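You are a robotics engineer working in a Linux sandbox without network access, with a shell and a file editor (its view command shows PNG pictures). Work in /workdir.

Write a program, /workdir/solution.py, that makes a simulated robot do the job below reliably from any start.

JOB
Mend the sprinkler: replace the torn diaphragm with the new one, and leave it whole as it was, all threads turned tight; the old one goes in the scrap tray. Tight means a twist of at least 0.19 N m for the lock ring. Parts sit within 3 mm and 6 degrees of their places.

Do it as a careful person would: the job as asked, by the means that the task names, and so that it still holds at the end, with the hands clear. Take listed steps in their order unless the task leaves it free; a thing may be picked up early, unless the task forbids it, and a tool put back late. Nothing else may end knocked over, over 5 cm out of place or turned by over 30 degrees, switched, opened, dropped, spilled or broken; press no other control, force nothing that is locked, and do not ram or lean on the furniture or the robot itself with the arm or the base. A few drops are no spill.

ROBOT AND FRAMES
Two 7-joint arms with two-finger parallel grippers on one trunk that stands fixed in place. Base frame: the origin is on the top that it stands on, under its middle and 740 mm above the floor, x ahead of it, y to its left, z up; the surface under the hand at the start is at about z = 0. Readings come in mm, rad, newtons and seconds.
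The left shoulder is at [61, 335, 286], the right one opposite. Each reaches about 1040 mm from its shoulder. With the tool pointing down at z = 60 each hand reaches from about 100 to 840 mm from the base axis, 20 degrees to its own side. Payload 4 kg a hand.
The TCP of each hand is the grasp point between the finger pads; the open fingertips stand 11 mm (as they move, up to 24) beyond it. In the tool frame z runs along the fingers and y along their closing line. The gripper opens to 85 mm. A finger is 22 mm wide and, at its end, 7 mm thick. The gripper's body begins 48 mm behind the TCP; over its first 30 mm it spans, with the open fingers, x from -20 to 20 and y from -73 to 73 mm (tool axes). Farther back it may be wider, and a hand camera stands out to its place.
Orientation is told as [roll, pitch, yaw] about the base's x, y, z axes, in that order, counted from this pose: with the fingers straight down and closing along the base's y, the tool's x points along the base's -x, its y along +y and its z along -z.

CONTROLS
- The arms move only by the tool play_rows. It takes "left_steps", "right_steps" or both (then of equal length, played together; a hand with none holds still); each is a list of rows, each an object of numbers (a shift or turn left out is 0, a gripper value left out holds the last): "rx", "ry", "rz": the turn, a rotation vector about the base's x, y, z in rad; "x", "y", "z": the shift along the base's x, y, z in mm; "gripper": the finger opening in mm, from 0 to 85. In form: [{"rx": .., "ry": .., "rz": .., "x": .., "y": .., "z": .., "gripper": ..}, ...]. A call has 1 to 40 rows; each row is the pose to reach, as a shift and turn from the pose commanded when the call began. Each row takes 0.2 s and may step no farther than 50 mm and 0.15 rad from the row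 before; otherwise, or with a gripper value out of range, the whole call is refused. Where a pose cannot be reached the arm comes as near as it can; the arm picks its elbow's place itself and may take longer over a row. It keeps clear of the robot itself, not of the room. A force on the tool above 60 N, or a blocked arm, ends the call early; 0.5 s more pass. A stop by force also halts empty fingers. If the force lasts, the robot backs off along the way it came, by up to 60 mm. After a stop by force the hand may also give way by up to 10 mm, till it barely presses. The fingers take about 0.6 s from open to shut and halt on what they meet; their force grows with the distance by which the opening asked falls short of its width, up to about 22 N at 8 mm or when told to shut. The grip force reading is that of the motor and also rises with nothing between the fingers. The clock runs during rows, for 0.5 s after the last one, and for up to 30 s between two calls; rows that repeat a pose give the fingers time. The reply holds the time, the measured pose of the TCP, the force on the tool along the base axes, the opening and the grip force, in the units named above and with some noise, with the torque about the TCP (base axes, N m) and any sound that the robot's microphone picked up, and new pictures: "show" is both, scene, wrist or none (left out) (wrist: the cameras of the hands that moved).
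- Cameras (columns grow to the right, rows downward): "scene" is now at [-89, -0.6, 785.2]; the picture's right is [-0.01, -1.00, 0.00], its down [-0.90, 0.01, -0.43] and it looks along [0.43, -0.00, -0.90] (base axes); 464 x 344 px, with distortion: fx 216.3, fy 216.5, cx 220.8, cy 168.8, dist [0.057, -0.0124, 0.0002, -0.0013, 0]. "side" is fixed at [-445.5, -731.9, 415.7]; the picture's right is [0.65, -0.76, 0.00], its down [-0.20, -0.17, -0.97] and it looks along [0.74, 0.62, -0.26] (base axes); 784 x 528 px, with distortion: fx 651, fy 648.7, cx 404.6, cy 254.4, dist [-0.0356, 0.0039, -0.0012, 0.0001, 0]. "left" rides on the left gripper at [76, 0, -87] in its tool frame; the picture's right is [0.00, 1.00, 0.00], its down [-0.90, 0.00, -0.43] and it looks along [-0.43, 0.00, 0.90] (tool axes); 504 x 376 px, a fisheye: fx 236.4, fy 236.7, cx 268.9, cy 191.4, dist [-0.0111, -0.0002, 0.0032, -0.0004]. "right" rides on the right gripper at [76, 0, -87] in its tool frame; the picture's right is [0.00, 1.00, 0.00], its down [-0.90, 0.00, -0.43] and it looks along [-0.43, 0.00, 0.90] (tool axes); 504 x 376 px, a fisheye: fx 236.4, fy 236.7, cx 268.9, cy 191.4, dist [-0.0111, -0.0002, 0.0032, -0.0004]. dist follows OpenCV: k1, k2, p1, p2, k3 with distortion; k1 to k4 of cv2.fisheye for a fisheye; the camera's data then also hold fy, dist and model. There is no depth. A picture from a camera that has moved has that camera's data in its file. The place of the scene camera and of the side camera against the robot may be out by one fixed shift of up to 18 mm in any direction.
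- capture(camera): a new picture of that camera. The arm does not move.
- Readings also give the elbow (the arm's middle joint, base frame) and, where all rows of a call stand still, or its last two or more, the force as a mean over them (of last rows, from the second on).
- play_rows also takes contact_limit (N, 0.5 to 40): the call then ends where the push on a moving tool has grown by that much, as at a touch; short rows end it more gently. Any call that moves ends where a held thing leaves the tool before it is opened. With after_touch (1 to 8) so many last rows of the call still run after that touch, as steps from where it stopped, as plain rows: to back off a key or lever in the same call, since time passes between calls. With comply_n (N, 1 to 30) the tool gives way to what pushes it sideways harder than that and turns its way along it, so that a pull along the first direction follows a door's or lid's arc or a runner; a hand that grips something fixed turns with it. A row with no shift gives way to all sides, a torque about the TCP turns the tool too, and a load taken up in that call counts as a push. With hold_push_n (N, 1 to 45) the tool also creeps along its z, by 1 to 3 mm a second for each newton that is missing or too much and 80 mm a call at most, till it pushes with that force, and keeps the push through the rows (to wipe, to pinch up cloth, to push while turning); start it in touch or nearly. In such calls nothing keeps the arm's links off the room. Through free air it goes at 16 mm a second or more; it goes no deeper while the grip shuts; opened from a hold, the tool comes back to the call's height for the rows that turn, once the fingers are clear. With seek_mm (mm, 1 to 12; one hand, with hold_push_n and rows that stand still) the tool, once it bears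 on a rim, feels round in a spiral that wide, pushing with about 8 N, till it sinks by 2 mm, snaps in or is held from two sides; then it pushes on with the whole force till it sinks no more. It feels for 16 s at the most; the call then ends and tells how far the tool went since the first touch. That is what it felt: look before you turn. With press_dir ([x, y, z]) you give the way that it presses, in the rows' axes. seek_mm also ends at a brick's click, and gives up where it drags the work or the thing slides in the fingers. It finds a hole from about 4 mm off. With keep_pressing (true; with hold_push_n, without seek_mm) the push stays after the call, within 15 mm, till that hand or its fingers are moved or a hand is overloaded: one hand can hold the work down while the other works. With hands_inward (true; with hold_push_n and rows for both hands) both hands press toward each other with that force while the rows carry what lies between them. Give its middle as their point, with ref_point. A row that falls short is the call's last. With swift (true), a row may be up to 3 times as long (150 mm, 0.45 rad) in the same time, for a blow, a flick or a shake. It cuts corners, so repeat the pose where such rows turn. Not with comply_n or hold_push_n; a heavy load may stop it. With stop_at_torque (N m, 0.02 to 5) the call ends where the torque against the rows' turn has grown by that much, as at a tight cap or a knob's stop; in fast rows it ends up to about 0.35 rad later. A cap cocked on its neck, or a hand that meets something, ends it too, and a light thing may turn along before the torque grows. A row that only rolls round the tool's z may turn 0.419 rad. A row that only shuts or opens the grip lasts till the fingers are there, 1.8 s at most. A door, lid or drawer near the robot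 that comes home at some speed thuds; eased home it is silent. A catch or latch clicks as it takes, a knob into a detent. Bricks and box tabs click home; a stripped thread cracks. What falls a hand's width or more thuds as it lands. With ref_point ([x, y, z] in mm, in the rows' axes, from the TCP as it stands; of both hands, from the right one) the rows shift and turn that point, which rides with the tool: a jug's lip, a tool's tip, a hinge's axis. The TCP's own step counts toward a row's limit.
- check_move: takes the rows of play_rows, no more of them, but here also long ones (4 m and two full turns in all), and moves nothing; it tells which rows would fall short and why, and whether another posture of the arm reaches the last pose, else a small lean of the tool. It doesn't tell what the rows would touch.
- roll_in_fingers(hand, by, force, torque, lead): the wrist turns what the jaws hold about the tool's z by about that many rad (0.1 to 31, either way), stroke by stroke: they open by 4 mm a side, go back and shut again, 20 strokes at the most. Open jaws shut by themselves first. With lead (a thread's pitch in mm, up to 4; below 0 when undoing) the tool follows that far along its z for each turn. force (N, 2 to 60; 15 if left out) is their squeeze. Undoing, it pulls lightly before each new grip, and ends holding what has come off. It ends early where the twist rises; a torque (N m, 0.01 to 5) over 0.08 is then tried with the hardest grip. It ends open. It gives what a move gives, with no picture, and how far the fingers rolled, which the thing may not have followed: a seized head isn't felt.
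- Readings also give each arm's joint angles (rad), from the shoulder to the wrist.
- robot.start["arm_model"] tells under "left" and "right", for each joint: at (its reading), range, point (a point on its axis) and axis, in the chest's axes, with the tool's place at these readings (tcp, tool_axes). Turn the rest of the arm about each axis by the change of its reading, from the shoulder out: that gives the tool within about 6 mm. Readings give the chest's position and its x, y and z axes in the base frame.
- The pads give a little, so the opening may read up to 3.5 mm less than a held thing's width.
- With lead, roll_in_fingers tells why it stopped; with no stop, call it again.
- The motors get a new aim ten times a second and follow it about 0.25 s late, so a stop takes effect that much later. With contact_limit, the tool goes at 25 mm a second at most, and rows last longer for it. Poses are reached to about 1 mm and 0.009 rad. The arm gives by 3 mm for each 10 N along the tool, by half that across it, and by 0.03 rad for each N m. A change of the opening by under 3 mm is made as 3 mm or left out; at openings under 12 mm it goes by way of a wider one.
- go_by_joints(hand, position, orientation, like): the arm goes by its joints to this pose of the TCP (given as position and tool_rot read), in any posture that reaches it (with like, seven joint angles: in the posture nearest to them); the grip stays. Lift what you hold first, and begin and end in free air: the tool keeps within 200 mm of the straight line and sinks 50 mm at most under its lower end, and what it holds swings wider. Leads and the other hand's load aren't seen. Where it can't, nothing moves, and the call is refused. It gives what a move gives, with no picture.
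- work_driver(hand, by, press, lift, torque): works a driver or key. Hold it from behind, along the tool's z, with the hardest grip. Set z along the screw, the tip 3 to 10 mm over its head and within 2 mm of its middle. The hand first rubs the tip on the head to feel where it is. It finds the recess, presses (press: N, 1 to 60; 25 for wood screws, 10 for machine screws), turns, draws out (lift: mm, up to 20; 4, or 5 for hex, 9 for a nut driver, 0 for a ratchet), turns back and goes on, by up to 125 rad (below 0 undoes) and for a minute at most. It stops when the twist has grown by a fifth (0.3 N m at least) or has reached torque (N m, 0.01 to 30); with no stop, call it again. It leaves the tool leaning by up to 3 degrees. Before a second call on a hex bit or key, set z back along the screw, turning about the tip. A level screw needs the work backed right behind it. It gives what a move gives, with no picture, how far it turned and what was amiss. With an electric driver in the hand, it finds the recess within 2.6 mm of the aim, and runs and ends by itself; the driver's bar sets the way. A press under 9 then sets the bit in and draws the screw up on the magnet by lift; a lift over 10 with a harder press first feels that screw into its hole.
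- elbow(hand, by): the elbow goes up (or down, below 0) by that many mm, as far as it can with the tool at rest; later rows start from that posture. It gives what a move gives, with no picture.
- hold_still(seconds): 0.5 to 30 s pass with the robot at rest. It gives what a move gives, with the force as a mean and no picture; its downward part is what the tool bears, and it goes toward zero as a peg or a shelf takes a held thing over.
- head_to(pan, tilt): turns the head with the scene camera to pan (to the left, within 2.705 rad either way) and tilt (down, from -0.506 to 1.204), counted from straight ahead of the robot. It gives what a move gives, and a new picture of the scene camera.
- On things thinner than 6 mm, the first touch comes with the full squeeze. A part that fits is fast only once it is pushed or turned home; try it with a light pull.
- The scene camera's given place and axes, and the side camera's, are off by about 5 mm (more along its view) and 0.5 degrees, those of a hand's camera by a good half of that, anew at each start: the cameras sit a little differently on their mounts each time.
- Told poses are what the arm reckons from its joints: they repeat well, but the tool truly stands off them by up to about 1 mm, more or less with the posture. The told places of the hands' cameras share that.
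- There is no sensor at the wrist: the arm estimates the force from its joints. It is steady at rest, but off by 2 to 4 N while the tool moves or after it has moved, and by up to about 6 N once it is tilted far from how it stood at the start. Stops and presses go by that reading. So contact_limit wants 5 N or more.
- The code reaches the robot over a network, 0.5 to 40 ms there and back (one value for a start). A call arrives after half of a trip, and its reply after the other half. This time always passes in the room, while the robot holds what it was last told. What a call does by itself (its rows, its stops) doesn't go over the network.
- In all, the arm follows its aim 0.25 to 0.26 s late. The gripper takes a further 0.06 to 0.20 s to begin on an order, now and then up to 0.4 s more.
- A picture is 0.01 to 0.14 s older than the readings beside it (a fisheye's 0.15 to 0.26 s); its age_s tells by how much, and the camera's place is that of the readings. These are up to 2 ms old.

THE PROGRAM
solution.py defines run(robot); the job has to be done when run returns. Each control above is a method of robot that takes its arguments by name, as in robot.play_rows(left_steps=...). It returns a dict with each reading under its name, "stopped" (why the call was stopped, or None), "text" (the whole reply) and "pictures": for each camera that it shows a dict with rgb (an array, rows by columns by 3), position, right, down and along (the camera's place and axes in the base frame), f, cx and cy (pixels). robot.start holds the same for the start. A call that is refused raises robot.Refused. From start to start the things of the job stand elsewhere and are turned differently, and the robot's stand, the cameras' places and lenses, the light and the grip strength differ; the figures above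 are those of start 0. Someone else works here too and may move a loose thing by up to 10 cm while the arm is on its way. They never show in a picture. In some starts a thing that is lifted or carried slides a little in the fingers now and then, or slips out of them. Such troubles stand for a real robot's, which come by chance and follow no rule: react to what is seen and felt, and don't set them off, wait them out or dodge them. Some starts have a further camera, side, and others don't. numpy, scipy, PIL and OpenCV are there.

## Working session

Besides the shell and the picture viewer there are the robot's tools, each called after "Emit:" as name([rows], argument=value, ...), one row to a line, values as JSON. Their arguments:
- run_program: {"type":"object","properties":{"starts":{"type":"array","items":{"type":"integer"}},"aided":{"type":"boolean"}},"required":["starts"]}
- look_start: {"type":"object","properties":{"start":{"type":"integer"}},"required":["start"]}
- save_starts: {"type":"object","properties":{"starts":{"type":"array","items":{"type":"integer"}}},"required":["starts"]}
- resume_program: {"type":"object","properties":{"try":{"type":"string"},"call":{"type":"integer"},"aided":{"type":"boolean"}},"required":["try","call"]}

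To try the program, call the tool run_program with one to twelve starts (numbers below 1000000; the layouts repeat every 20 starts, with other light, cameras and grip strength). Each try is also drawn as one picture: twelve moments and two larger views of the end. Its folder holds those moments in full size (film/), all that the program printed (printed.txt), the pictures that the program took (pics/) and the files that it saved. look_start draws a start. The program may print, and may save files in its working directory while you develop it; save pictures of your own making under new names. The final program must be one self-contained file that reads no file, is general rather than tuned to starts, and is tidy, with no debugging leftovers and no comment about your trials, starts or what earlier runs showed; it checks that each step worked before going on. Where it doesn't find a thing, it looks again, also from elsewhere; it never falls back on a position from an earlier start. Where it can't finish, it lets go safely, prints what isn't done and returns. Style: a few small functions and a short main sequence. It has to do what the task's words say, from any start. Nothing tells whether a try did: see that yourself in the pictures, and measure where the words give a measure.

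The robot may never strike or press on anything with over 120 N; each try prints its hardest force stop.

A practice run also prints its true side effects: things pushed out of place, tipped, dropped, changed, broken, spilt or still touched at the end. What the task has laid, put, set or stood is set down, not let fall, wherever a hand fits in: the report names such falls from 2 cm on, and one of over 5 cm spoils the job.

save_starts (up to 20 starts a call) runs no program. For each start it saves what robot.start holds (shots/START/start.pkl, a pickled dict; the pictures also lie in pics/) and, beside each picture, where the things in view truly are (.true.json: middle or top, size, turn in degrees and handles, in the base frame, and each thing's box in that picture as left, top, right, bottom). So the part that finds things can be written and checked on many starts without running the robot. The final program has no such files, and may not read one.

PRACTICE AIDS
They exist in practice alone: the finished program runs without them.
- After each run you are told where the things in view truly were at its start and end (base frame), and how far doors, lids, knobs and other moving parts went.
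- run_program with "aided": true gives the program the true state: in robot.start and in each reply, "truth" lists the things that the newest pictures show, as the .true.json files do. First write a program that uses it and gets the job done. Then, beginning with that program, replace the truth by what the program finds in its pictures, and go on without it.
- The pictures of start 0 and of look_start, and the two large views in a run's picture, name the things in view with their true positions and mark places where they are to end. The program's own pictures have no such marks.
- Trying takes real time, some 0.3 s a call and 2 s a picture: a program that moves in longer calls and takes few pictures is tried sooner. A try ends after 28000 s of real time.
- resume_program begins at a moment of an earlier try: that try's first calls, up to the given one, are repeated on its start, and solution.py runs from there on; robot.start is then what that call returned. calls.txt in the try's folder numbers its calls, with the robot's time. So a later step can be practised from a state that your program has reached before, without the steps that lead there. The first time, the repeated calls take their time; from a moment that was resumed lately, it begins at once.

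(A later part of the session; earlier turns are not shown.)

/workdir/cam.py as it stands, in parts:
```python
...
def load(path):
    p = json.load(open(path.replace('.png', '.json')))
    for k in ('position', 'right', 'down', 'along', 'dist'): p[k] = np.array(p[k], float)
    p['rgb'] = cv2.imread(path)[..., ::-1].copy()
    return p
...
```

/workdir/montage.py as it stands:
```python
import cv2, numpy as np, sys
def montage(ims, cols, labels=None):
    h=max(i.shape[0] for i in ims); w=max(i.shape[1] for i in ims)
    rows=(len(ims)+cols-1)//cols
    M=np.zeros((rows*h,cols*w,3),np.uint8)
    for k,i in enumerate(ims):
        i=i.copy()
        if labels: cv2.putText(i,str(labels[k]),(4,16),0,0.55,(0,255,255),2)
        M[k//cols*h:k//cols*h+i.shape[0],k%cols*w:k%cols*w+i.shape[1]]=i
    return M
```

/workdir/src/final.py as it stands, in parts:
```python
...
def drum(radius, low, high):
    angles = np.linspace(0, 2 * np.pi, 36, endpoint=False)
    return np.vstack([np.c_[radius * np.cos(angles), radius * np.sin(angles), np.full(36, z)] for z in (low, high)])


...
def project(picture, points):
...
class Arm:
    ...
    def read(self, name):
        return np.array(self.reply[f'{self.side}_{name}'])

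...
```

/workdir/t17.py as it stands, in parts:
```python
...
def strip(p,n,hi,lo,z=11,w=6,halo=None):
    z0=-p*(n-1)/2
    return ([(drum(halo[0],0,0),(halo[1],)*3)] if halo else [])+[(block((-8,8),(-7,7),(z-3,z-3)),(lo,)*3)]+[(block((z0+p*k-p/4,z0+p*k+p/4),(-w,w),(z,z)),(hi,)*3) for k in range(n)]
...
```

View /workdir/v/chk.png

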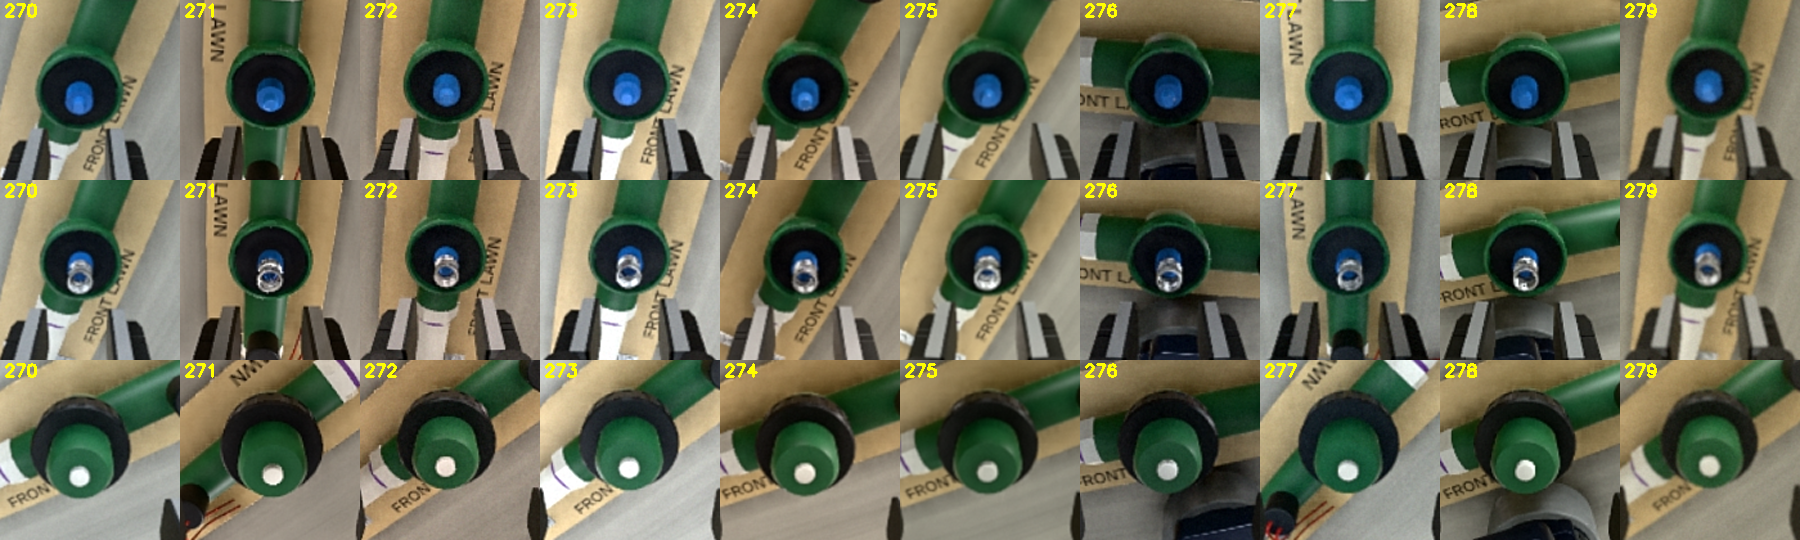

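Emit:
run_program(starts=[280,281,282,283,284,285,286,287,288,289], aided=false)

```text
start 280: the program ran to its end; ended at 1133 s after 516 calls; force stops 0; side effects: none; picture: runs/067_start280/film.png
truly, at the start (base frame, mm): diaphragm middle [126.0, -205.0, 11.0], turned 53.0 degrees; valve bonnet middle [160.0, 20.0, 80.0], turned -90.0 degrees; lock ring middle [160.0, 20.0, 60.0], turned -90.0 degrees; valve scrap top [285.0, -180.0, 4.0], turned -90.0 degrees; leaflet middle [399.0, 142.0, 133.0], turned -101.0 degrees; scrap tray middle [285.0, -180.0, 11.0], turned -90.0 degrees
truly, at the end (base frame, mm): diaphragm middle [160.0, 19.0, 69.0], turned 169.0 degrees; valve bonnet middle [41.0, -120.0, 19.0], turned -84.0 degrees; lock ring middle [420.0, -160.0, 10.0], turned -143.0 degrees; torn diaphragm middle [288.0, -180.0, 15.0], turned -110.0 degrees; valve scrap top [285.0, -181.0, 4.0], turned -90.0 degrees
Looking for the spring: the fingers did not close on it.
Stopped: the spring is nowhere to be seen and reached. Not done: fit the spring; fit the bonnet; screw the lock ring tight

start 281: the program ran to its end; ended at 554 s after 347 calls; force stops 0; side effects: none; picture: runs/067_start281/film.png
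truly, at the start (base frame, mm): diaphragm middle [171.0, -133.0, 11.0], turned -86.0 degrees; valve bonnet middle [260.0, 120.0, 80.0], turned -90.0 degrees; lock ring middle [260.0, 120.0, 60.0], turned -90.0 degrees; valve scrap top [385.0, -80.0, 4.0], turned -90.0 degrees; leaflet middle [604.0, 216.0, 133.0], turned -87.0 degrees; scrap tray middle [385.0, -80.0, 11.0], turned -90.0 degrees
truly, at the end (base frame, mm): diaphragm middle [260.0, 120.0, 69.0], turned -90.0 degrees; valve bonnet middle [260.0, 120.0, 80.0], turned -92.0 degrees; lock ring middle [260.0, 120.0, 60.0], turned 37.0 degrees; torn diaphragm middle [383.0, -80.0, 15.0], turned -70.0 degrees; valve scrap top [385.0, -80.0, 4.0], turned -90.0 degrees; long divider middle [331.0, -810.0, 24.0], turned -90.0 degrees; long divider middle [298.0, -810.0, 24.0], turned -90.0 degrees; short divider middle [265.0, -810.0, 24.0], turned -90.0 degrees; short divider middle [232.0, -810.0, 24.0], turned -90.0 degrees; slotted block middle [265.0, -810.0, 9.0], turned -90.0 degrees; name plate middle [199.0, -810.0, 25.0], turned -90.0 degrees
Looking for the lock ring: it slipped out of the fingers.
Looking for the bonnet: it is not seen at its place.
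The lock ring takes a twist of 0.82 N m.

start 282: the program ran to its end; ended at 498 s after 297 calls; force stops 0; side effects: none; picture: runs/067_start282/film.png
truly, at the start (base frame, mm): diaphragm middle [45.0, -194.0, 11.0], turned -76.0 degrees; valve bonnet middle [160.0, 20.0, 80.0], turned -90.0 degrees; lock ring middle [160.0, 20.0, 60.0], turned -90.0 degrees; valve scrap top [285.0, -180.0, 4.0], turned -90.0 degrees; leaflet middle [453.0, 60.0, 133.0], turned -90.0 degrees; scrap tray middle [285.0, -180.0, 11.0], turned -90.0 degrees
truly, at the end (base frame, mm): diaphragm middle [160.0, 20.0, 69.0], turned 37.0 degrees; valve bonnet middle [160.0, 20.0, 80.0], turned -91.0 degrees; lock ring middle [160.0, 20.0, 60.0], turned 42.0 degrees; torn diaphragm middle [287.0, -179.0, 15.0], turned -110.0 degrees; valve scrap top [285.0, -180.0, 4.0], turned -90.0 degrees
The lock ring takes a twist of 0.94 N m.

start 283: the program ran to its end; ended at 826 s after 509 calls; force stops 0; side effects: none; picture: runs/067_start283/film.png
truly, at the start (base frame, mm): diaphragm middle [230.0, 127.0, 11.0], turned 146.0 degrees; valve bonnet middle [420.0, 40.0, 80.0], turned 180.0 degrees; lock ring middle [420.0, 40.0, 60.0], turned 180.0 degrees; valve scrap top [220.0, -85.0, 4.0], turned 180.0 degrees; leaflet middle [538.0, -237.0, 133.0], turned 172.0 degrees; scrap tray middle [220.0, -85.0, 11.0], turned 180.0 degrees
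truly, at the end (base frame, mm): diaphragm middle [420.0, 40.0, 69.0], turned -132.0 degrees; valve bonnet middle [420.0, 40.0, 80.0], turned 180.0 degrees; lock ring middle [420.0, 40.0, 60.0], turned 73.0 degrees; torn diaphragm middle [220.0, -87.0, 15.0], turned -177.0 degrees; valve scrap top [220.0, -85.0, 4.0], turned 180.0 degrees
The lock ring takes a twist of 0.41 N m.
Looking for the lock ring: it is not seen at its place.
The lock ring takes a twist of 0.50 N m.
The lock ring takes a twist of 0.86 N m.

start 284: the program ran to its end; ended at 567 s after 357 calls; force stops 0; side effects: none; picture: runs/067_start284/film.png
truly, at the start (base frame, mm): diaphragm middle [110.0, -22.0, 11.0], turned 39.0 degrees; valve bonnet middle [260.0, 120.0, 80.0], turned -90.0 degrees; lock ring middle [260.0, 120.0, 60.0], turned -90.0 degrees; valve scrap top [342.0, -119.0, 4.0], turned -74.0 degrees; leaflet middle [570.0, 41.0, 133.0], turned -84.0 degrees; scrap tray middle [342.0, -119.0, 11.0], turned -74.0 degrees
truly, at the end (base frame, mm): diaphragm middle [260.0, 119.0, 69.0], turned -174.0 degrees; valve bonnet middle [260.0, 120.0, 80.0], turned -90.0 degrees; lock ring middle [260.0, 120.0, 60.0], turned 30.0 degrees; torn diaphragm middle [342.0, -117.0, 15.0], turned -101.0 degrees; valve scrap top [342.0, -119.0, 4.0], turned -74.0 degrees; long divider middle [331.0, -810.0, 24.0], turned -90.0 degrees; long divider middle [298.0, -810.0, 24.0], turned -90.0 degrees; short divider middle [265.0, -810.0, 24.0], turned -90.0 degrees; short divider middle [232.0, -810.0, 24.0], turned -90.0 degrees; slotted block middle [265.0, -810.0, 9.0], turned -90.0 degrees; name plate middle [199.0, -810.0, 25.0], turned -90.0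 degrees
Looking for the lock ring: it is not seen at its place.
The lock ring takes a twist of 0.55 N m.

start 285: the program ran to its end; ended at 532 s after 326 calls; force stops 0; side effects: none; picture: runs/067_start285/film.png
truly, at the start (base frame, mm): diaphragm middle [200.0, -81.0, 11.0], turned -101.0 degrees; valve bonnet middle [310.0, 70.0, 80.0], turned -90.0 degrees; lock ring middle [310.0, 70.0, 60.0], turned -90.0 degrees; valve scrap top [435.0, -130.0, 4.0], turned -90.0 degrees; scrap tray middle [435.0, -130.0, 11.0], turned -90.0 degrees; leaflet middle [628.0, 159.0, 133.0], turned -87.0 degrees
truly, at the end (base frame, mm): diaphragm middle [310.0, 70.0, 69.0], turned 16.0 degrees; valve bonnet middle [310.0, 70.0, 80.0], turned -90.0 degrees; lock ring middle [310.0, 70.0, 60.0], turned 37.0 degrees; torn diaphragm middle [435.0, -130.0, 15.0], turned -69.0 degrees; valve scrap top [435.0, -130.0, 4.0], turned -90.0 degrees
Taking the new diaphragm afresh: the hand stops too high with it.
The lock ring takes a twist of 0.72 N m.

start 286: the program ran to its end; ended at 607 s after 368 calls; force stops 0; side effects: none; picture: runs/067_start286/film.png
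truly, at the start (base frame, mm): diaphragm middle [155.0, -85.0, 11.0], turned -78.0 degrees; valve bonnet middle [160.0, 120.0, 80.0], turned -90.0 degrees; lock ring middle [160.0, 120.0, 60.0], turned -90.0 degrees; valve scrap top [285.0, -80.0, 4.0], turned -90.0 degrees; leaflet middle [445.0, 257.0, 133.0], turned -94.0 degrees; scrap tray middle [285.0, -80.0, 11.0], turned -90.0 degrees
truly, at the end (base frame, mm): diaphragm middle [160.0, 121.0, 69.0], turned 111.0 degrees; valve bonnet middle [160.0, 120.0, 80.0], turned -91.0 degrees; lock ring middle [160.0, 120.0, 60.0], turned 38.0 degrees; torn diaphragm middle [285.0, -80.0, 15.0], turned -96.0 degrees; valve scrap top [285.0, -80.0, 4.0], turned -90.0 degrees; long divider middle [231.0, -810.0, 24.0], turned -90.0 degrees; glazed lid middle [370.0, -810.0, 14.0], turned -90.0 degrees
Looking for the spring: the fingers did not close on it.
The lock ring takes a twist of 0.68 N m.

start 287: the program ran to its end; ended at 555 s after 340 calls; force stops 0; side effects: none; picture: runs/067_start287/film.png
truly, at the start (base frame, mm): diaphragm middle [108.0, -150.0, 11.0], turned 24.0 degrees; valve bonnet middle [160.0, 70.0, 80.0], turned -90.0 degrees; lock ring middle [160.0, 70.0, 60.0], turned -90.0 degrees; valve scrap top [245.0, -157.0, 4.0], turned 92.0 degrees; leaflet middle [477.0, 46.0, 133.0], turned -101.0 degrees; scrap tray middle [245.0, -157.0, 11.0], turned 92.0 degrees
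truly, at the end (base frame, mm): diaphragm middle [160.0, 70.0, 69.0], turned 109.0 degrees; valve bonnet middle [160.0, 70.0, 80.0], turned -100.0 degrees; lock ring middle [160.0, 70.0, 60.0], turned 36.0 degrees; torn diaphragm middle [245.0, -157.0, 15.0], turned -90.0 degrees; valve scrap top [245.0, -157.0, 4.0], turned 92.0 degrees
Taking the bonnet afresh: the hand stops too high with it.
The lock ring takes a twist of 0.51 N m.

start 288: the program ran to its end; ended at 604 s after 361 calls; force stops 0; side effects: none; picture: runs/067_start288/film.png
truly, at the start (base frame, mm): diaphragm middle [375.0, -18.0, 11.0], turned 102.0 degrees; valve bonnet middle [260.0, 70.0, 80.0], turned -90.0 degrees; lock ring middle [260.0, 70.0, 60.0], turned -90.0 degrees; valve scrap top [385.0, -130.0, 4.0], turned -90.0 degrees; leaflet middle [594.0, 126.0, 133.0], turned -95.0 degrees; scrap tray middle [385.0, -130.0, 11.0], turned -90.0 degrees
truly, at the end (base frame, mm): diaphragm middle [260.0, 69.0, 69.0], turned 171.0 degrees; valve bonnet middle [260.0, 70.0, 80.0], turned -84.0 degrees; lock ring middle [260.0, 70.0, 60.0], turned 39.0 degrees; torn diaphragm middle [387.0, -131.0, 15.0], turned -58.0 degrees; valve scrap top [385.0, -130.0, 4.0], turned -90.0 degrees
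Looking for the bonnet: it is not seen at its place.
Taking the bonnet afresh: the hand stops too high with it.
The lock ring takes a twist of 0.56 N m.

start 289: the program ran to its end; ended at 504 s after 297 calls; force stops 0; side effects: none; picture: runs/067_start289/film.png
truly, at the start (base frame, mm): diaphragm middle [130.0, -79.0, 11.0], turned -21.0 degrees; valve bonnet middle [310.0, 70.0, 80.0], turned -90.0 degrees; lock ring middle [310.0, 70.0, 60.0], turned -90.0 degrees; valve scrap top [435.0, -130.0, 4.0], turned -90.0 degrees; leaflet middle [579.0, 182.0, 133.0], turned -103.0 degrees; scrap tray middle [435.0, -130.0, 11.0], turned -90.0 degrees
truly, at the end (base frame, mm): diaphragm middle [310.0, 69.0, 69.0], turned 91.0 degrees; valve bonnet middle [310.0, 70.0, 80.0], turned -91.0 degrees; lock ring middle [310.0, 70.0, 60.0], turned 42.0 degrees; torn diaphragm middle [434.0, -131.0, 15.0], turned -70.0 degrees; valve scrap top [435.0, -130.0, 4.0], turned -90.0 degrees
The lock ring takes a twist of 0.51 N m.
```

```bash
cd /workdir && cmp solution.py src/final.py && ls runs/067_start280/pics | grep png | tr '\n' ' '; echo; grep capture runs/067_start280/calls.txt | awk '{printf "%s@%s ",$1,$2}'; echo; ls runs/067_start283/pics | grep png | tr '\n' ' '; echo; grep capture runs/067_start283/calls.txt | awk '{printf "%s@%s ",$1,$2}'
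```

```text
000_left.png 000_right.png 000_scene.png 000_side.png 007_scene.png 009_scene.png 019_left.png 023_left.png 026_left.png 034_left.png 038_left.png 041_left.png 115_left.png 138_left.png 159_left.png 176_left.png 187_left.png 195_left.png 216_left.png 224_left.png 235_left.png 244_left.png 251_left.png 258_left.png 272_right.png 279_right.png 293_left.png 300_left.png 314_right.png 322_right.png 329_right.png 336_right.png 350_left.png 356_left.png 370_right.png 377_right.png 385_right.png 392_right.png 400_right.png 406_right.png 412_right.png 426_right.png 433_right.png 440_right.png 454_right.png 468_right.png 476_right.png 485_right.png 498_left.png 512_right.png 526_left.png 533_left.png 547_left.png 553_left.png 559_left.png 565_left.png 
7@20.6 15@44.6 18@50.7 21@54.6 27@62.1 30@68.2 33@72.0 92@190.4 112@216.5 131@244.8 146@266.8 156@279.8 164@291.1 183@324.1 190@335.6 200@351.0 208@370.9 215@386.3 221@396.6 234@426.0 240@439.1 253@467.8 260@482.4 273@513.2 280@527.1 287@543.7 293@554.0 306@583.0 312@596.7 325@626.5 332@642.3 339@658.1 346@675.7 353@696.1 359@706.3 365@719.9 378@757.1 384@768.9 391@785.5 404@830.9 417@862.1 425@882.8 433@907.2 446@942.4 459@979.6 472@1014.8 479@1035.3 492@1081.3 498@1091.5 504@1102.7 510@1113.9 
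000_left.png 000_right.png 000_scene.png 000_side.png 007_scene.png 009_scene.png 019_right.png 023_right.png 026_right.png 034_right.png 038_right.png 041_right.png 114_right.png 135_right.png 156_right.png 172_right.png 183_right.png 190_right.png 210_right.png 218_right.png 237_right.png 245_right.png 264_right.png 271_right.png 291_right.png 360_right.png 367_right.png 374_right.png 381_right.png 387_right.png 395_right.png 414_right.png 490_right.png 497_right.png 516_right.png 553_right.png 
7@20.6 15@43.1 18@49.0 21@52.8 27@58.8 30@64.8 33@68.5 91@183.1 110@205.4 129@231.2 144@250.8 154@262.0 161@268.6 179@293.6 186@304.4 204@330.7 211@339.2 229@363.5 236@372.3 254@397.2 320@476.7 327@485.3 333@492.9 340@504.9 346@512.2 353@520.5 371@546.4 443@696.3 450@706.4 468@731.5 503@815.9 
```

View /workdir/runs/067_start280/film.png

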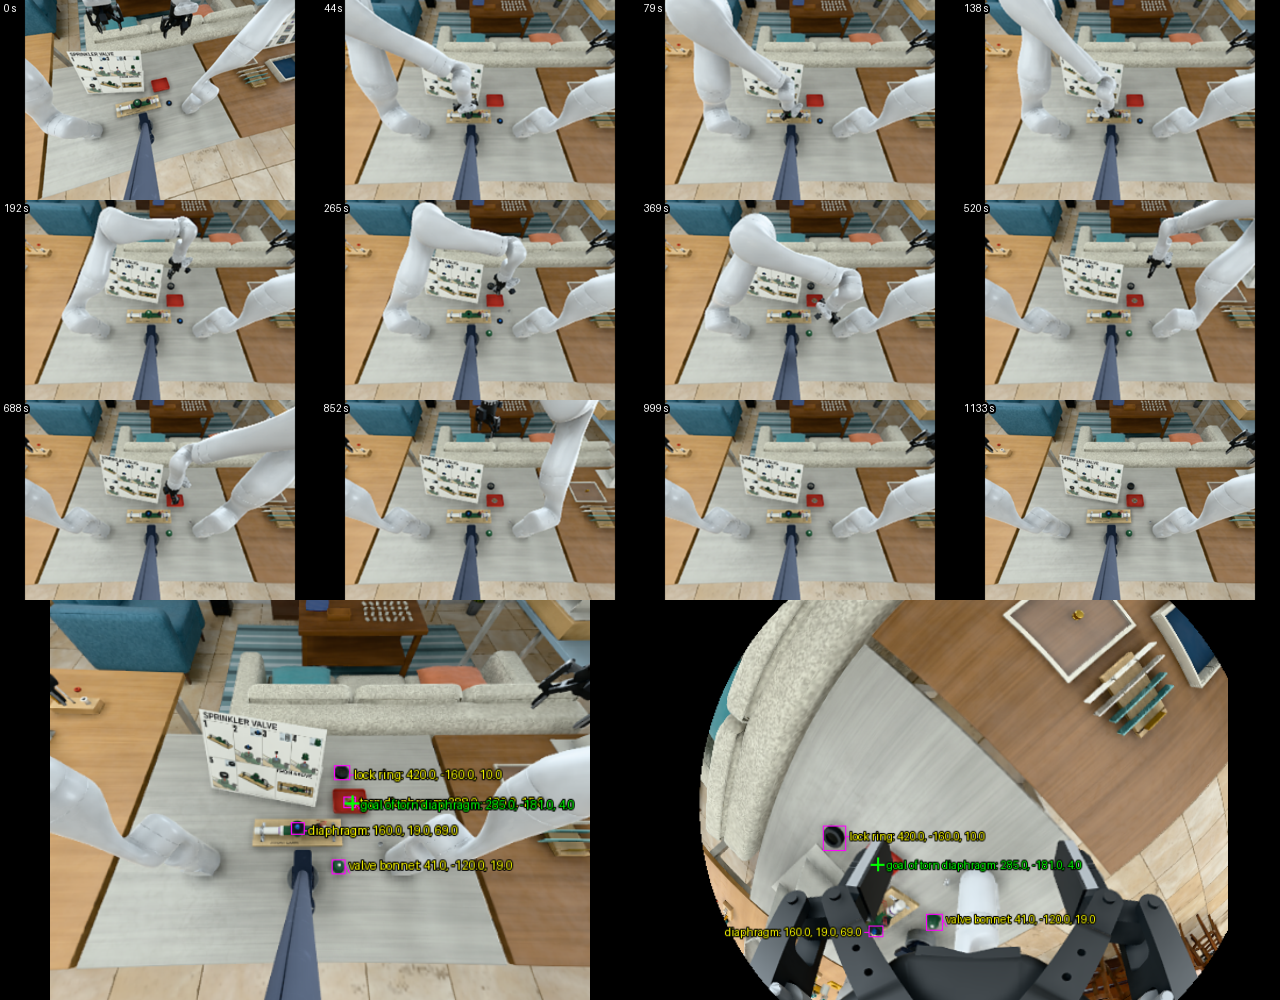

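```bash
cd /workdir && python3 - <<'P'
import cv2,glob
from montage import montage
fs=[f for f in sorted(glob.glob('runs/067_start280/pics/*.png')) if int(f.split('/')[-1][:3]) in (159,224,235,244,251,258,272,279,293)]
cv2.imwrite('v/m280.png',montage([cv2.imread(f) for f in fs],3,[f.split('/')[-1][:-4] for f in fs]))
P
sed -n 183,222p runs/067_start280/calls.txt | tr '\n' ';'
```

```text
183 324.1 s capture;184 325.1 s play_rows;185 329.9 s play_rows;186 332.4 s go_by_joints;187 333.6 s play_rows;188 334.5 s play_rows;189 335.5 s hold_still;190 335.6 s capture;191 336.6 s play_rows;192 338.8 s play_rows;193 340.2 s play_rows;194 341.5 s play_rows;195 343.7 s play_rows;196 347.0 s play_rows;197 348.4 s go_by_joints;198 349.9 s play_rows;199 351.0 s hold_still;200 351.0 s capture;201 357.7 s play_rows;202 362.2 s play_rows;203 365.1 s play_rows;204 366.3 s play_rows;205 368.9 s go_by_joints;206 369.8 s play_rows;207 370.9 s hold_still;208 370.9 s capture;209 377.8 s play_rows;210 379.2 s play_rows;211 382.4 s play_rows;212 384.3 s go_by_joints;213 385.2 s play_rows;214 386.2 s hold_still;215 386.3 s capture;216 392.5 s play_rows;217 393.9 s play_rows;218 394.6 s go_by_joints;219 395.5 s play_rows;220 396.6 s hold_still;221 396.6 s capture;222 404.7 s play_rows;
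```

View /workdir/v/m280.png

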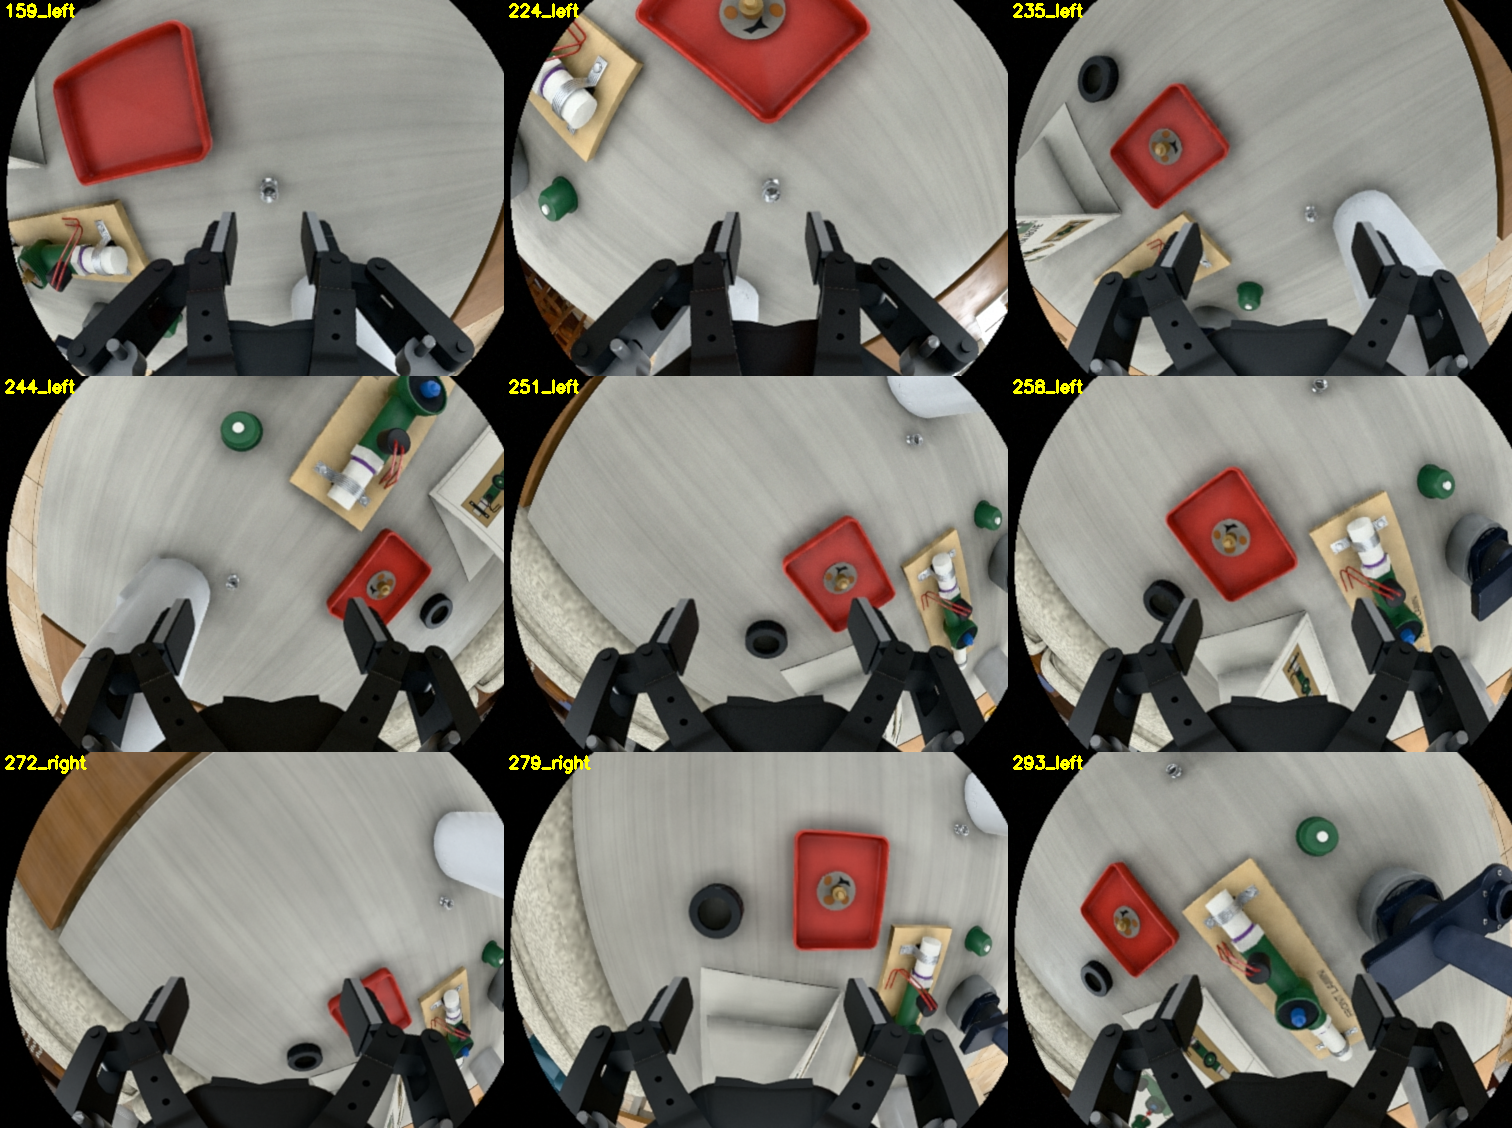

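```bash
cd /workdir && cat > solution.py <<'P'
def run(robot):
    s = robot.start
    print([l for l in s['text'].split('\n') if l.strip() and not l.startswith(('chest', 'head'))])
    r = robot.capture(camera='left')
    print([(t['name'], t['centre'], t.get('tilt')) for t in r['truth']])
P
python3 - <<'P'
import pickle,numpy as np
np.set_printoptions(precision=1,suppress=True)
s=pickle.load(open('/workdir/shots/0/start.pkl','rb'))
for side in ('left','right'):
    m=s['arm_model'][side]; print(side); print(np.array(m['point'])+s['chest position']); print(np.array(m['axis']).round(2)); print(m['at'],m['range'])
P
cat /workdir/runs/067_start280/pics/244_left.json
```

```text
left
[[ 59.9 330.1 157.4]
 [ 60.8 335.4 285.7]
 [182.1 320.2 457.1]
 [298.7 293.9 630.3]
 [454.4 158.6 600.1]
 [535.3  92.1 583.8]
 [535.4  91.8 416.3]]
[[ 0.   0.  -1. ]
 [ 0.2  1.   0. ]
 [ 0.6 -0.1  0.8]
 [ 0.6  0.8 -0.3]
 [ 0.8 -0.6 -0.1]
 [ 0.6  0.8 -0. ]
 [ 0.  -0.  -1. ]]
[0.17645, 0.61907, -0.54681, 1.18647, 0.30997, 1.41476, 2.45533] [[-3.05433, 3.05433], [-2.19911, 2.19911], [-3.05433, 3.05433], [0.03491, 2.53073], [-3.05433, 3.05433], [-2.04204, 2.04204], [-3.05433, 3.05433]]
right
[[  59.9 -329.9  157.4]
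 [  61.  -335.2  285.7]
 [ 174.3 -317.5  462.3]
 [ 289.5 -288.8  636.1]
 [ 453.6 -412.5  601.1]
 [ 535.5 -477.7  584.7]
 [ 536.  -477.6  417.2]]
[[ 0.   0.   1. ]
 [-0.2  1.   0. ]
 [-0.5 -0.1 -0.8]
 [ 0.5  0.8 -0.4]
 [-0.8  0.6  0.1]
 [ 0.6  0.8  0. ]
 [-0.   0.   1. ]]
[0.21049, 0.57526, 0.89745, 1.35839, -0.44593, 1.41354, -2.46824] [[-3.05433, 3.05433], [-2.19911, 2.19911], [-3.05433, 3.05433], [0.03491, 2.53073], [-3.05433, 3.05433], [-2.04204, 2.04204], [-3.05433, 3.05433]]
{"position": [79.3, -135.7, 251.3], "right": [0.8486, 0.529, 0.0027], "down": [0.476, -0.7657, 0.4326], "along": [0.231, -0.3659, -0.9016], "f": 236.4, "cx": 268.9, "cy": 191.4, "fy": 236.7, "dist": [-0.0111, -0.0002, 0.0032, -0.0004], "model": "fisheye", "age_s": 0.187}
```

Emit:
resume_program(try="067_start280", call=208, aided=true)

```text
start 280: the program crashed; ended at 371 s after 1 calls; force stops 0; side effects: none; picture: runs/068_start280/film.png
truly, at the start (base frame, mm): diaphragm middle [126.0, -205.0, 11.0], turned 53.0 degrees; valve bonnet middle [160.0, 20.0, 80.0], turned -90.0 degrees; lock ring middle [160.0, 20.0, 60.0], turned -90.0 degrees; valve scrap top [285.0, -180.0, 4.0], turned -90.0 degrees; leaflet middle [399.0, 142.0, 133.0], turned -101.0 degrees; scrap tray middle [285.0, -180.0, 11.0], turned -90.0 degrees
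truly, at the end (base frame, mm): diaphragm middle [160.0, 19.0, 69.0], turned 169.0 degrees; valve spring middle [118.0, -275.0, 8.0], turned 22.0 degrees; valve bonnet middle [41.0, -120.0, 19.0], turned -84.0 degrees; lock ring middle [420.0, -160.0, 10.0], turned -143.0 degrees; torn diaphragm middle [288.0, -180.0, 15.0], turned -110.0 degrees; valve scrap top [285.0, -181.0, 4.0], turned -90.0 degrees; scrap tray middle [285.0, -181.0, 11.0], turned -90.0 degrees; leaflet middle [399.0, 142.0, 133.0], turned -101.0 degrees
['taken']
Traceback (most recent call last):
  File "solution.py", line 5, in run
    print([(t['name'], t['centre'], t.get('tilt')) for t in r['truth']])
                       ~^^^^^^^^^^
KeyError: 'centre'
```

```bash
cd /workdir && cp src/final.py solution.py && sed -n 254,320p runs/067_start283/calls.txt | awk '{printf "%s@%s%s ",$1,$2,($4=="play_rows"?"":"("$4")")}'; echo; echo; sed -n 371,443p runs/067_start283/calls.txt | awk '{printf "%s@%s%s ",$1,$2,($4=="play_rows"?"":"("$4")")}'; echo; echo; sed -n 468,503p runs/067_start283/calls.txt | awk '{printf "%s@%s%s ",$1,$2,($4=="play_rows"?"":"("$4")")}'; echo; grep -A32 " screw_down *$" runs/060_start263/trace.txt | cut -c1-150
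python3 - <<'P'
import cv2,json,numpy as np
exec(open('src/final.py').read())
from montage import montage
ims=[]
for n in ('235_left','244_left','272_right','000_side'):
    p=json.load(open(f'runs/067_start280/pics/{n}.json')); p['position']=np.array(p['position']); im=cv2.imread(f'runs/067_start280/pics/{n}.png')
    p.setdefault('model','pinhole')
    for r,zs,c in ((48,(0,80,156,230,330),(0,0,255)),):
        for z in zs:
            u,v=project(p,drum(r,z,z)[:36]+[60,-330,0])
            for a,b in zip(u,v):
                if abs(a)<2000 and abs(b)<2000: cv2.circle(im,(int(a),int(b)),1,c,-1)
    ims.append(im)
cv2.imwrite('v/base.png',montage(ims,2))
P
```

```text
254@397.2(capture) 255@398.2 256@398.9 257@399.6(go_by_joints) 258@400.5 259@401.2 260@403.7 261@406.4 262@407.7 263@410.9 264@411.6 265@412.3 266@413.0 267@413.7 268@414.4 269@415.1 270@415.9 271@416.6 272@417.3 273@418.0 274@418.7 275@419.4 276@420.1 277@420.8 278@421.5 279@422.2 280@422.9 281@423.6 282@424.3 283@425.1 284@425.8 285@426.5 286@427.2 287@427.9 288@428.6 289@429.7 290@431.4 291@432.9 292@433.6(go_by_joints) 293@434.5 294@435.4 295@438.0 296@440.7 297@442.3 298@447.2 299@448.5 300@449.2 301@450.5 302@451.8 303@454.5 304@455.3(go_by_joints) 305@456.2 306@457.1 307@459.5 308@461.3 309@462.6 310@464.2 311@465.3 312@466.7 313@468.2(go_by_joints) 314@469.1 315@470.2 316@473.5 317@474.8 318@475.7 319@476.7(hold_still) 320@476.7(capture) 

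371@546.4(capture) 372@547.1 373@547.9 374@548.6(go_by_joints) 375@549.5 376@550.2 377@552.7 378@555.4 379@557.2 380@562.5 381@563.6 382@568.5 383@570.4 384@576.9 385@578.0 386@582.9 387@584.5 388@589.8 389@590.9 390@595.8 391@597.6 392@604.8 393@605.5 394@606.2 395@606.9 396@608.2 397@609.5 398@611.2 399@612.0(go_by_joints) 400@612.9 401@613.9 402@616.4 403@619.1 404@620.7 405@625.6 406@627.0 407@628.1 408@633.0 409@634.8 410@639.8 411@641.2 412@642.4 413@645.1 414@647.8 415@649.4 416@654.3 417@655.6 418@656.7 419@661.6 420@663.2 421@668.1 422@669.4 423@670.1 424@671.8 425@673.0 426@675.7 427@676.4(go_by_joints) 428@677.3 429@678.2 430@680.5 431@682.1 432@683.5 433@684.5 434@685.5 435@686.9 436@687.6(go_by_joints) 437@688.5 438@689.6 439@693.1 440@694.4 441@695.3 442@696.3(hold_still) 443@696.3(capture) 

468@731.5(capture) 469@732.3 470@733.0 471@733.7(go_by_joints) 472@734.6 473@735.3 474@737.8 475@740.5 476@741.8 477@748.4 478@749.5 479@754.4 480@755.7 481@761.4 482@762.5 483@767.4 484@769.0 485@774.3 486@775.4 487@780.3 488@781.6 489@788.1 490@789.2 491@794.1 492@796.0 493@800.9 494@802.2 495@807.2 496@809.2 497@811.3 498@812.0 499@812.7 500@813.8 501@814.8 502@815.9(hold_still) 503@815.9(capture) 
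 426.5   screw_down 
 426.5     = swing (2.74,5.74)
 433.8     . #274 [10]   [419.5  39.6  79.7] yaw -2.045 w 73.0 F [ 0.8 -0.4  0.4] Tz -0.05
 438.4     . #276 0.0   [419.8  39.3  80.1] yaw -0.546 w 59.2 F [ 0.4 -0.8 -0.8] Tz -0.06
 443.3     . #277 [0.42]   [419.3  39.5  78.8] yaw 2.740 w 59.2 F [-2.6 -0.2  1.4] Tz 0.03
 444.4     . #278 72.0   [419.8  39.6  78.8] yaw 2.737 w 72.0 F [ 0.2 -0.6 -0.9] Tz 0.02
 451.0     . #280 0.0   [420.1  39.1  78.7] yaw -0.546 w 59.5 F [ 0.1 -0.2 -1. ] Tz 0.03
 455.9     . #281 [0.42]   [419.   39.5  77.3] yaw 2.732 w 59.5 F [-1.2 -1.8  0.6] Tz -0.04
 457.1     . #282 72.0   [420.1  39.6  77.5] yaw 2.740 w 72.0 F [-0.9  1.1  0.8] Tz -0.16
 463.6     . #284 0.0   [420.3  39.1  77.9] yaw -0.546 w 60.2 F [ 0.5 -2.1 -0.3] Tz -0.06
 468.6     . #285 [0.42]   [419.1  39.7  76.2] yaw 2.738 w 60.2 F [-1.9 -1.   0.7] Tz -0.1
 470.3     . #286 72.0   [420.1  39.7  76.2] yaw 2.737 w 72.0 F [ 1.2 -1.1  0.3] Tz -0.04
 477.2     . #288 0.0   [419.7  39.4  75.8] yaw -0.543 w 58.9 F [-0.5 -0.4 -1.8] Tz -0.08
 483.0     . #289 [0.42]   [419.5  39.5  74.4] yaw 2.736 w 58.9 F [-0.4 -0.6  0.2] Tz 0.0
 484.1     . #290 72.0   [419.7  39.4  74.5] yaw 2.736 w 72.0 F [ 0.  -0.7  0.2] Tz 0.01
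 490.9     . #292 0.0   [419.5  39.4  74.8] yaw -0.545 w 60.2 F [ 0.4 -2.1  0.2] Tz -0.04
 496.7     . #293 [0.42]   [419.5  39.5  73.4] yaw 2.741 w 60.2 F [-0.9  0.   0.3] Tz 0.0
 497.8     . #294 72.0   [419.5  39.4  73.4] yaw 2.741 w 72.0 F [-0.8 -0.1  0.3] Tz -0.02
 504.4     . #296 0.0   [420.   39.1  73.2] yaw -0.546 w 59.5 F [ 0.7 -1.6  0.1] Tz -0.06
 506.5     . #297 [0.42]  STOP the torque grew by the [419.7  39.1  72.8] yaw -1.281 w 59.5 F [ 0.6 -0.7  0.6] Tz -0.33
 506.5     twist_home right [419.76  39.43  58.  ] 2.74
 507.2       . #298    [419.7  39.1  72.8] yaw -1.285 w 59.5 F [ 0.9 -1.   0.8] Tz 0.17
 507.9       . #299    [419.7  39.1  72.8] yaw -1.304 w 59.5 F [ 0.7  0.  -0.1] Tz 0.27
 508.7       . #300    [419.6  39.2  72.8] yaw -1.323 w 59.2 F [0.9 0.  0.6] Tz 0.25
 509.4       . #301    [419.7  39.2  72.9] yaw -1.342 w 59.2 F [0.4 0.1 1.5] Tz 0.32
 510.1       . #302    [419.6  39.4  72.9] yaw -1.351 w 59.2 F [1.2 0.1 1.6] Tz 0.69
 510.1     = twist_home True
 511.3     . #303 72.0   [419.6  39.4  72.9] yaw -1.377 w 72.3 F [ 0.7 -1.6 -0.4] Tz -0.15
 511.3   = screw_down True
 514.0   PIC 21 #306 right dia[420, 40, 58] bon[420, 40, 61] rin[420, 40, 50] torn[220, -86, 4] tra[220, -85, 0]
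 514.0   = fit 0.74 [419.87  39.48   0.  ]
 514.0 leave 
 516.2   = way_out ([419.76  39.43 165.     4.9    0.     0.  ],[400.   40.  165.    4.9   0.    0. ])
```

View /workdir/v/base.png

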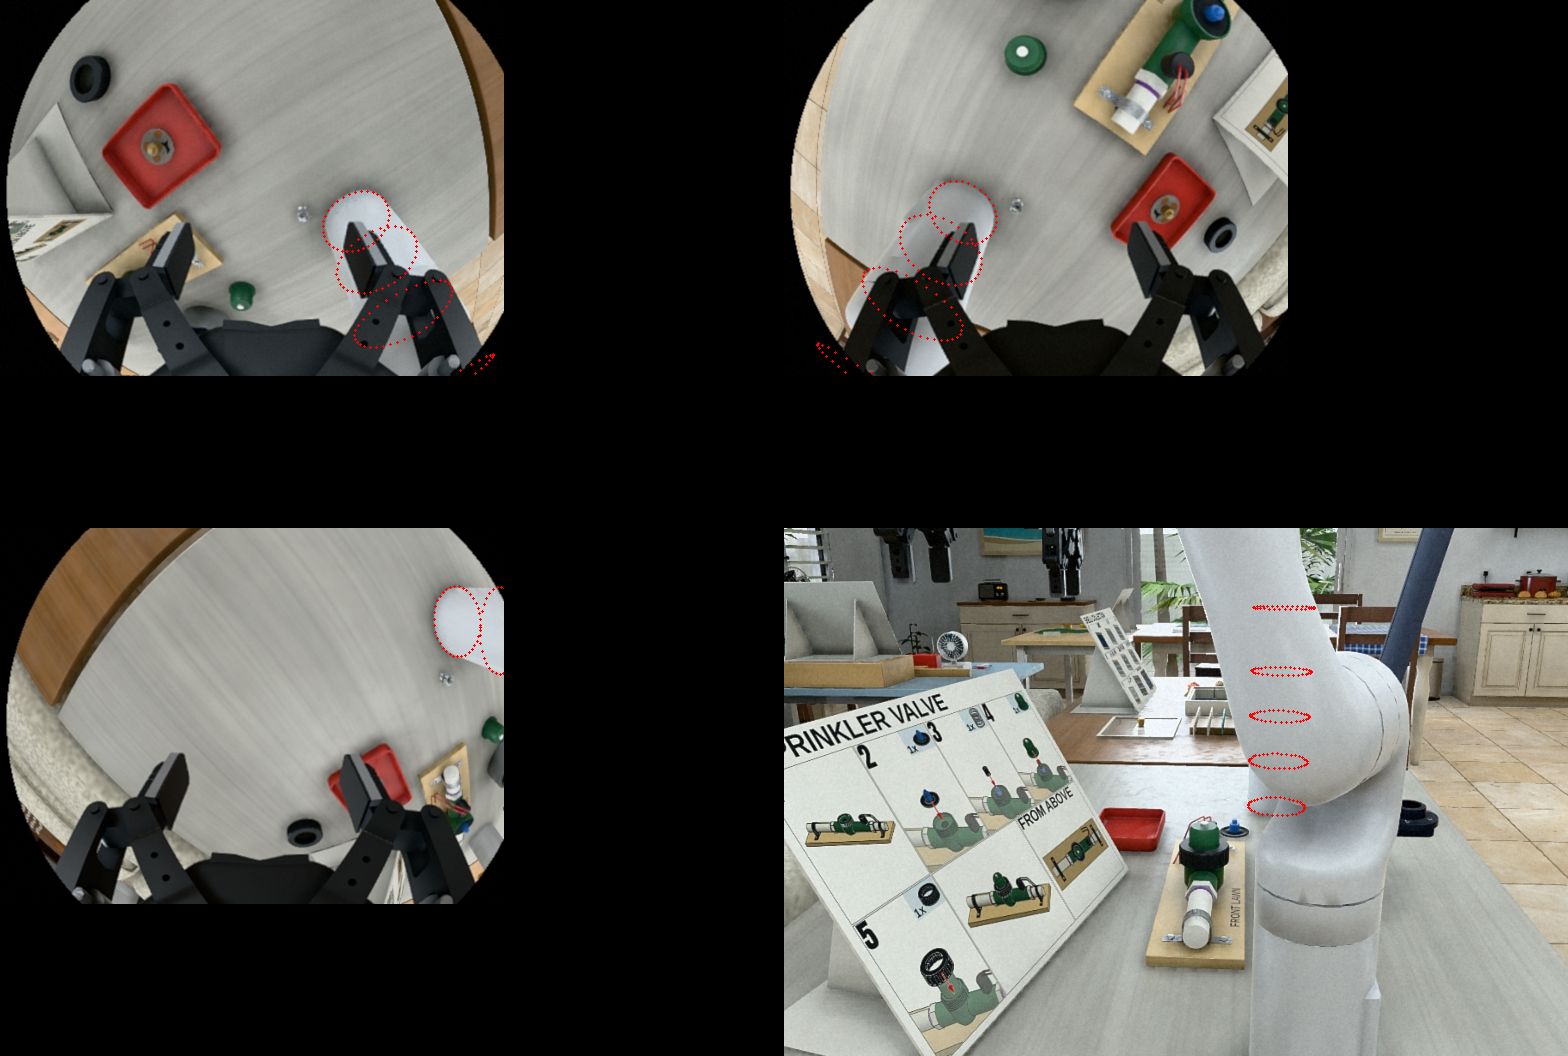

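```bash
cd /workdir && cat > solution.py <<'P'
import numpy as np
def run(robot):
    def show(tag, r):
        print(tag, 't', r['time'], 'yaw', r['right_tool_rot'][2], 'pos', r['right_position'], 'w', r['right_width'], 'F', r['right_contact_force'], 'T', r['right_torque'], (r['stopped'] or '')[:40])
    show('start', robot.start)
    for _ in range(3): show('still', robot.hold_still(seconds=0.5))
    show('open', robot.play_rows(right_steps=[{'gripper': 72.0}] * 2))
    for _ in range(2): show('still', robot.hold_still(seconds=0.5))
    show('shut', robot.play_rows(right_steps=[{'gripper': 0.0}] * 2))
    for _ in range(8): show('step', robot.play_rows(right_steps=[{'rz': -0.02}]))
    show('open', robot.play_rows(right_steps=[{'gripper': 72.0}] * 2))
    robot.play_rows(right_steps=[{'z': 35.}, {'z': 70.}])
    r = robot.capture(camera='right')
    print([(t['name'], t['foot_top_z'], t.get('tilt')) for t in r['truth'] if 'ring' in t['name'] or 'bonnet' in t['name']])
P
```

```text
(no output)
```

Emit:
resume_program(try="067_start283", call=395, aided=true)

```text
start 283: the program ran to its end; ended at 623 s after 18 calls; force stops 0; side effects: none; picture: runs/069_start283/film.png
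truly, at the start (base frame, mm): diaphragm middle [230.0, 127.0, 11.0], turned 146.0 degrees; valve bonnet middle [420.0, 40.0, 80.0], turned 180.0 degrees; lock ring middle [420.0, 40.0, 60.0], turned 180.0 degrees; valve scrap top [220.0, -85.0, 4.0], turned 180.0 degrees; leaflet middle [538.0, -237.0, 133.0], turned 172.0 degrees; scrap tray middle [220.0, -85.0, 11.0], turned 180.0 degrees
truly, at the end (base frame, mm): diaphragm middle [420.0, 40.0, 69.0], turned -132.0 degrees; valve bonnet middle [420.0, 40.0, 80.0], turned 180.0 degrees; lock ring middle [420.0, 40.0, 62.0], turned -83.0 degrees; torn diaphragm middle [220.0, -87.0, 15.0], turned -177.0 degrees; valve scrap top [220.0, -85.0, 4.0], turned 180.0 degrees; scrap tray middle [220.0, -85.0, 11.0], turned 180.0 degrees; leaflet middle [538.0, -237.0, 133.0], turned 172.0 degrees
start t 606.9 yaw -2.873 pos [420.2, 40.6, 74.8] w 60.1 F [-1.8, 0.7, 0.2] T [0.17, 0.2, 0.5] 
still t 607.9 yaw -2.873 pos [420.2, 40.6, 74.7] w 60.1 F [-2.0, 1.0, -0.2] T [0.2, 0.19, 0.51] 
still t 608.9 yaw -2.873 pos [420.3, 40.6, 74.7] w 60.1 F [-1.7, 0.9, -0.3] T [0.24, 0.23, 0.52] 
still t 609.9 yaw -2.873 pos [420.3, 40.6, 74.7] w 60.1 F [-1.8, 0.7, -0.3] T [0.32, 0.24, 0.5] 
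open t 611.0 yaw -2.873 pos [420.2, 40.8, 74.7] w 72.0 F [1.5, 1.5, -1.1] T [-0.09, 0.21, 0.46] 
still t 612.0 yaw -2.873 pos [420.2, 40.7, 74.7] w 72.0 F [1.6, 1.4, -1.1] T [-0.07, 0.21, 0.46] 
still t 613.0 yaw -2.873 pos [420.2, 40.7, 74.7] w 72.0 F [1.6, 1.4, -1.2] T [-0.08, 0.22, 0.46] 
shut t 614.6 yaw -2.873 pos [420.2, 40.7, 74.9] w 60.1 F [1.6, 1.4, -0.9] T [-0.07, 0.22, 0.45] 
step t 615.4 yaw -2.894 pos [420.2, 40.7, 74.8] w 60.1 F [1.3, 1.1, -1.2] T [-0.07, 0.22, 0.44] 
step t 616.1 yaw -2.915 pos [420.2, 40.7, 74.8] w 60.1 F [1.1, 0.8, -1.4] T [0.0, 0.16, 0.42] 
step t 616.8 yaw -2.937 pos [420.2, 40.7, 74.8] w 60.1 F [1.0, 1.1, -1.5] T [-0.07, 0.16, 0.38] 
step t 617.5 yaw -2.953 pos [420.2, 40.7, 74.8] w 60.1 F [1.0, 0.9, -1.7] T [-0.07, 0.15, 0.34] 
step t 618.2 yaw -2.976 pos [420.2, 40.7, 74.8] w 60.1 F [0.9, 1.1, -1.9] T [-0.02, 0.15, 0.29] 
step t 618.9 yaw -2.992 pos [420.2, 40.7, 74.8] w 60.1 F [1.0, 1.4, -1.9] T [-0.02, 0.16, 0.3] 
step t 619.6 yaw -3.014 pos [420.2, 40.7, 74.8] w 60.1 F [1.3, 1.7, -2.0] T [-0.06, 0.16, 0.33] 
step t 620.3 yaw -3.035 pos [420.2, 40.7, 74.8] w 60.1 F [1.0, 1.5, -1.5] T [0.03, 0.11, 0.34] 
open t 621.6 yaw -3.035 pos [420.2, 40.7, 74.7] w 72.0 F [0.8, 1.5, -1.6] T [0.02, 0.09, 0.31] 
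[('valve bonnet', [61.0, 98.0], 0), ('lock ring', [52.0, 72.0], 0)]
```

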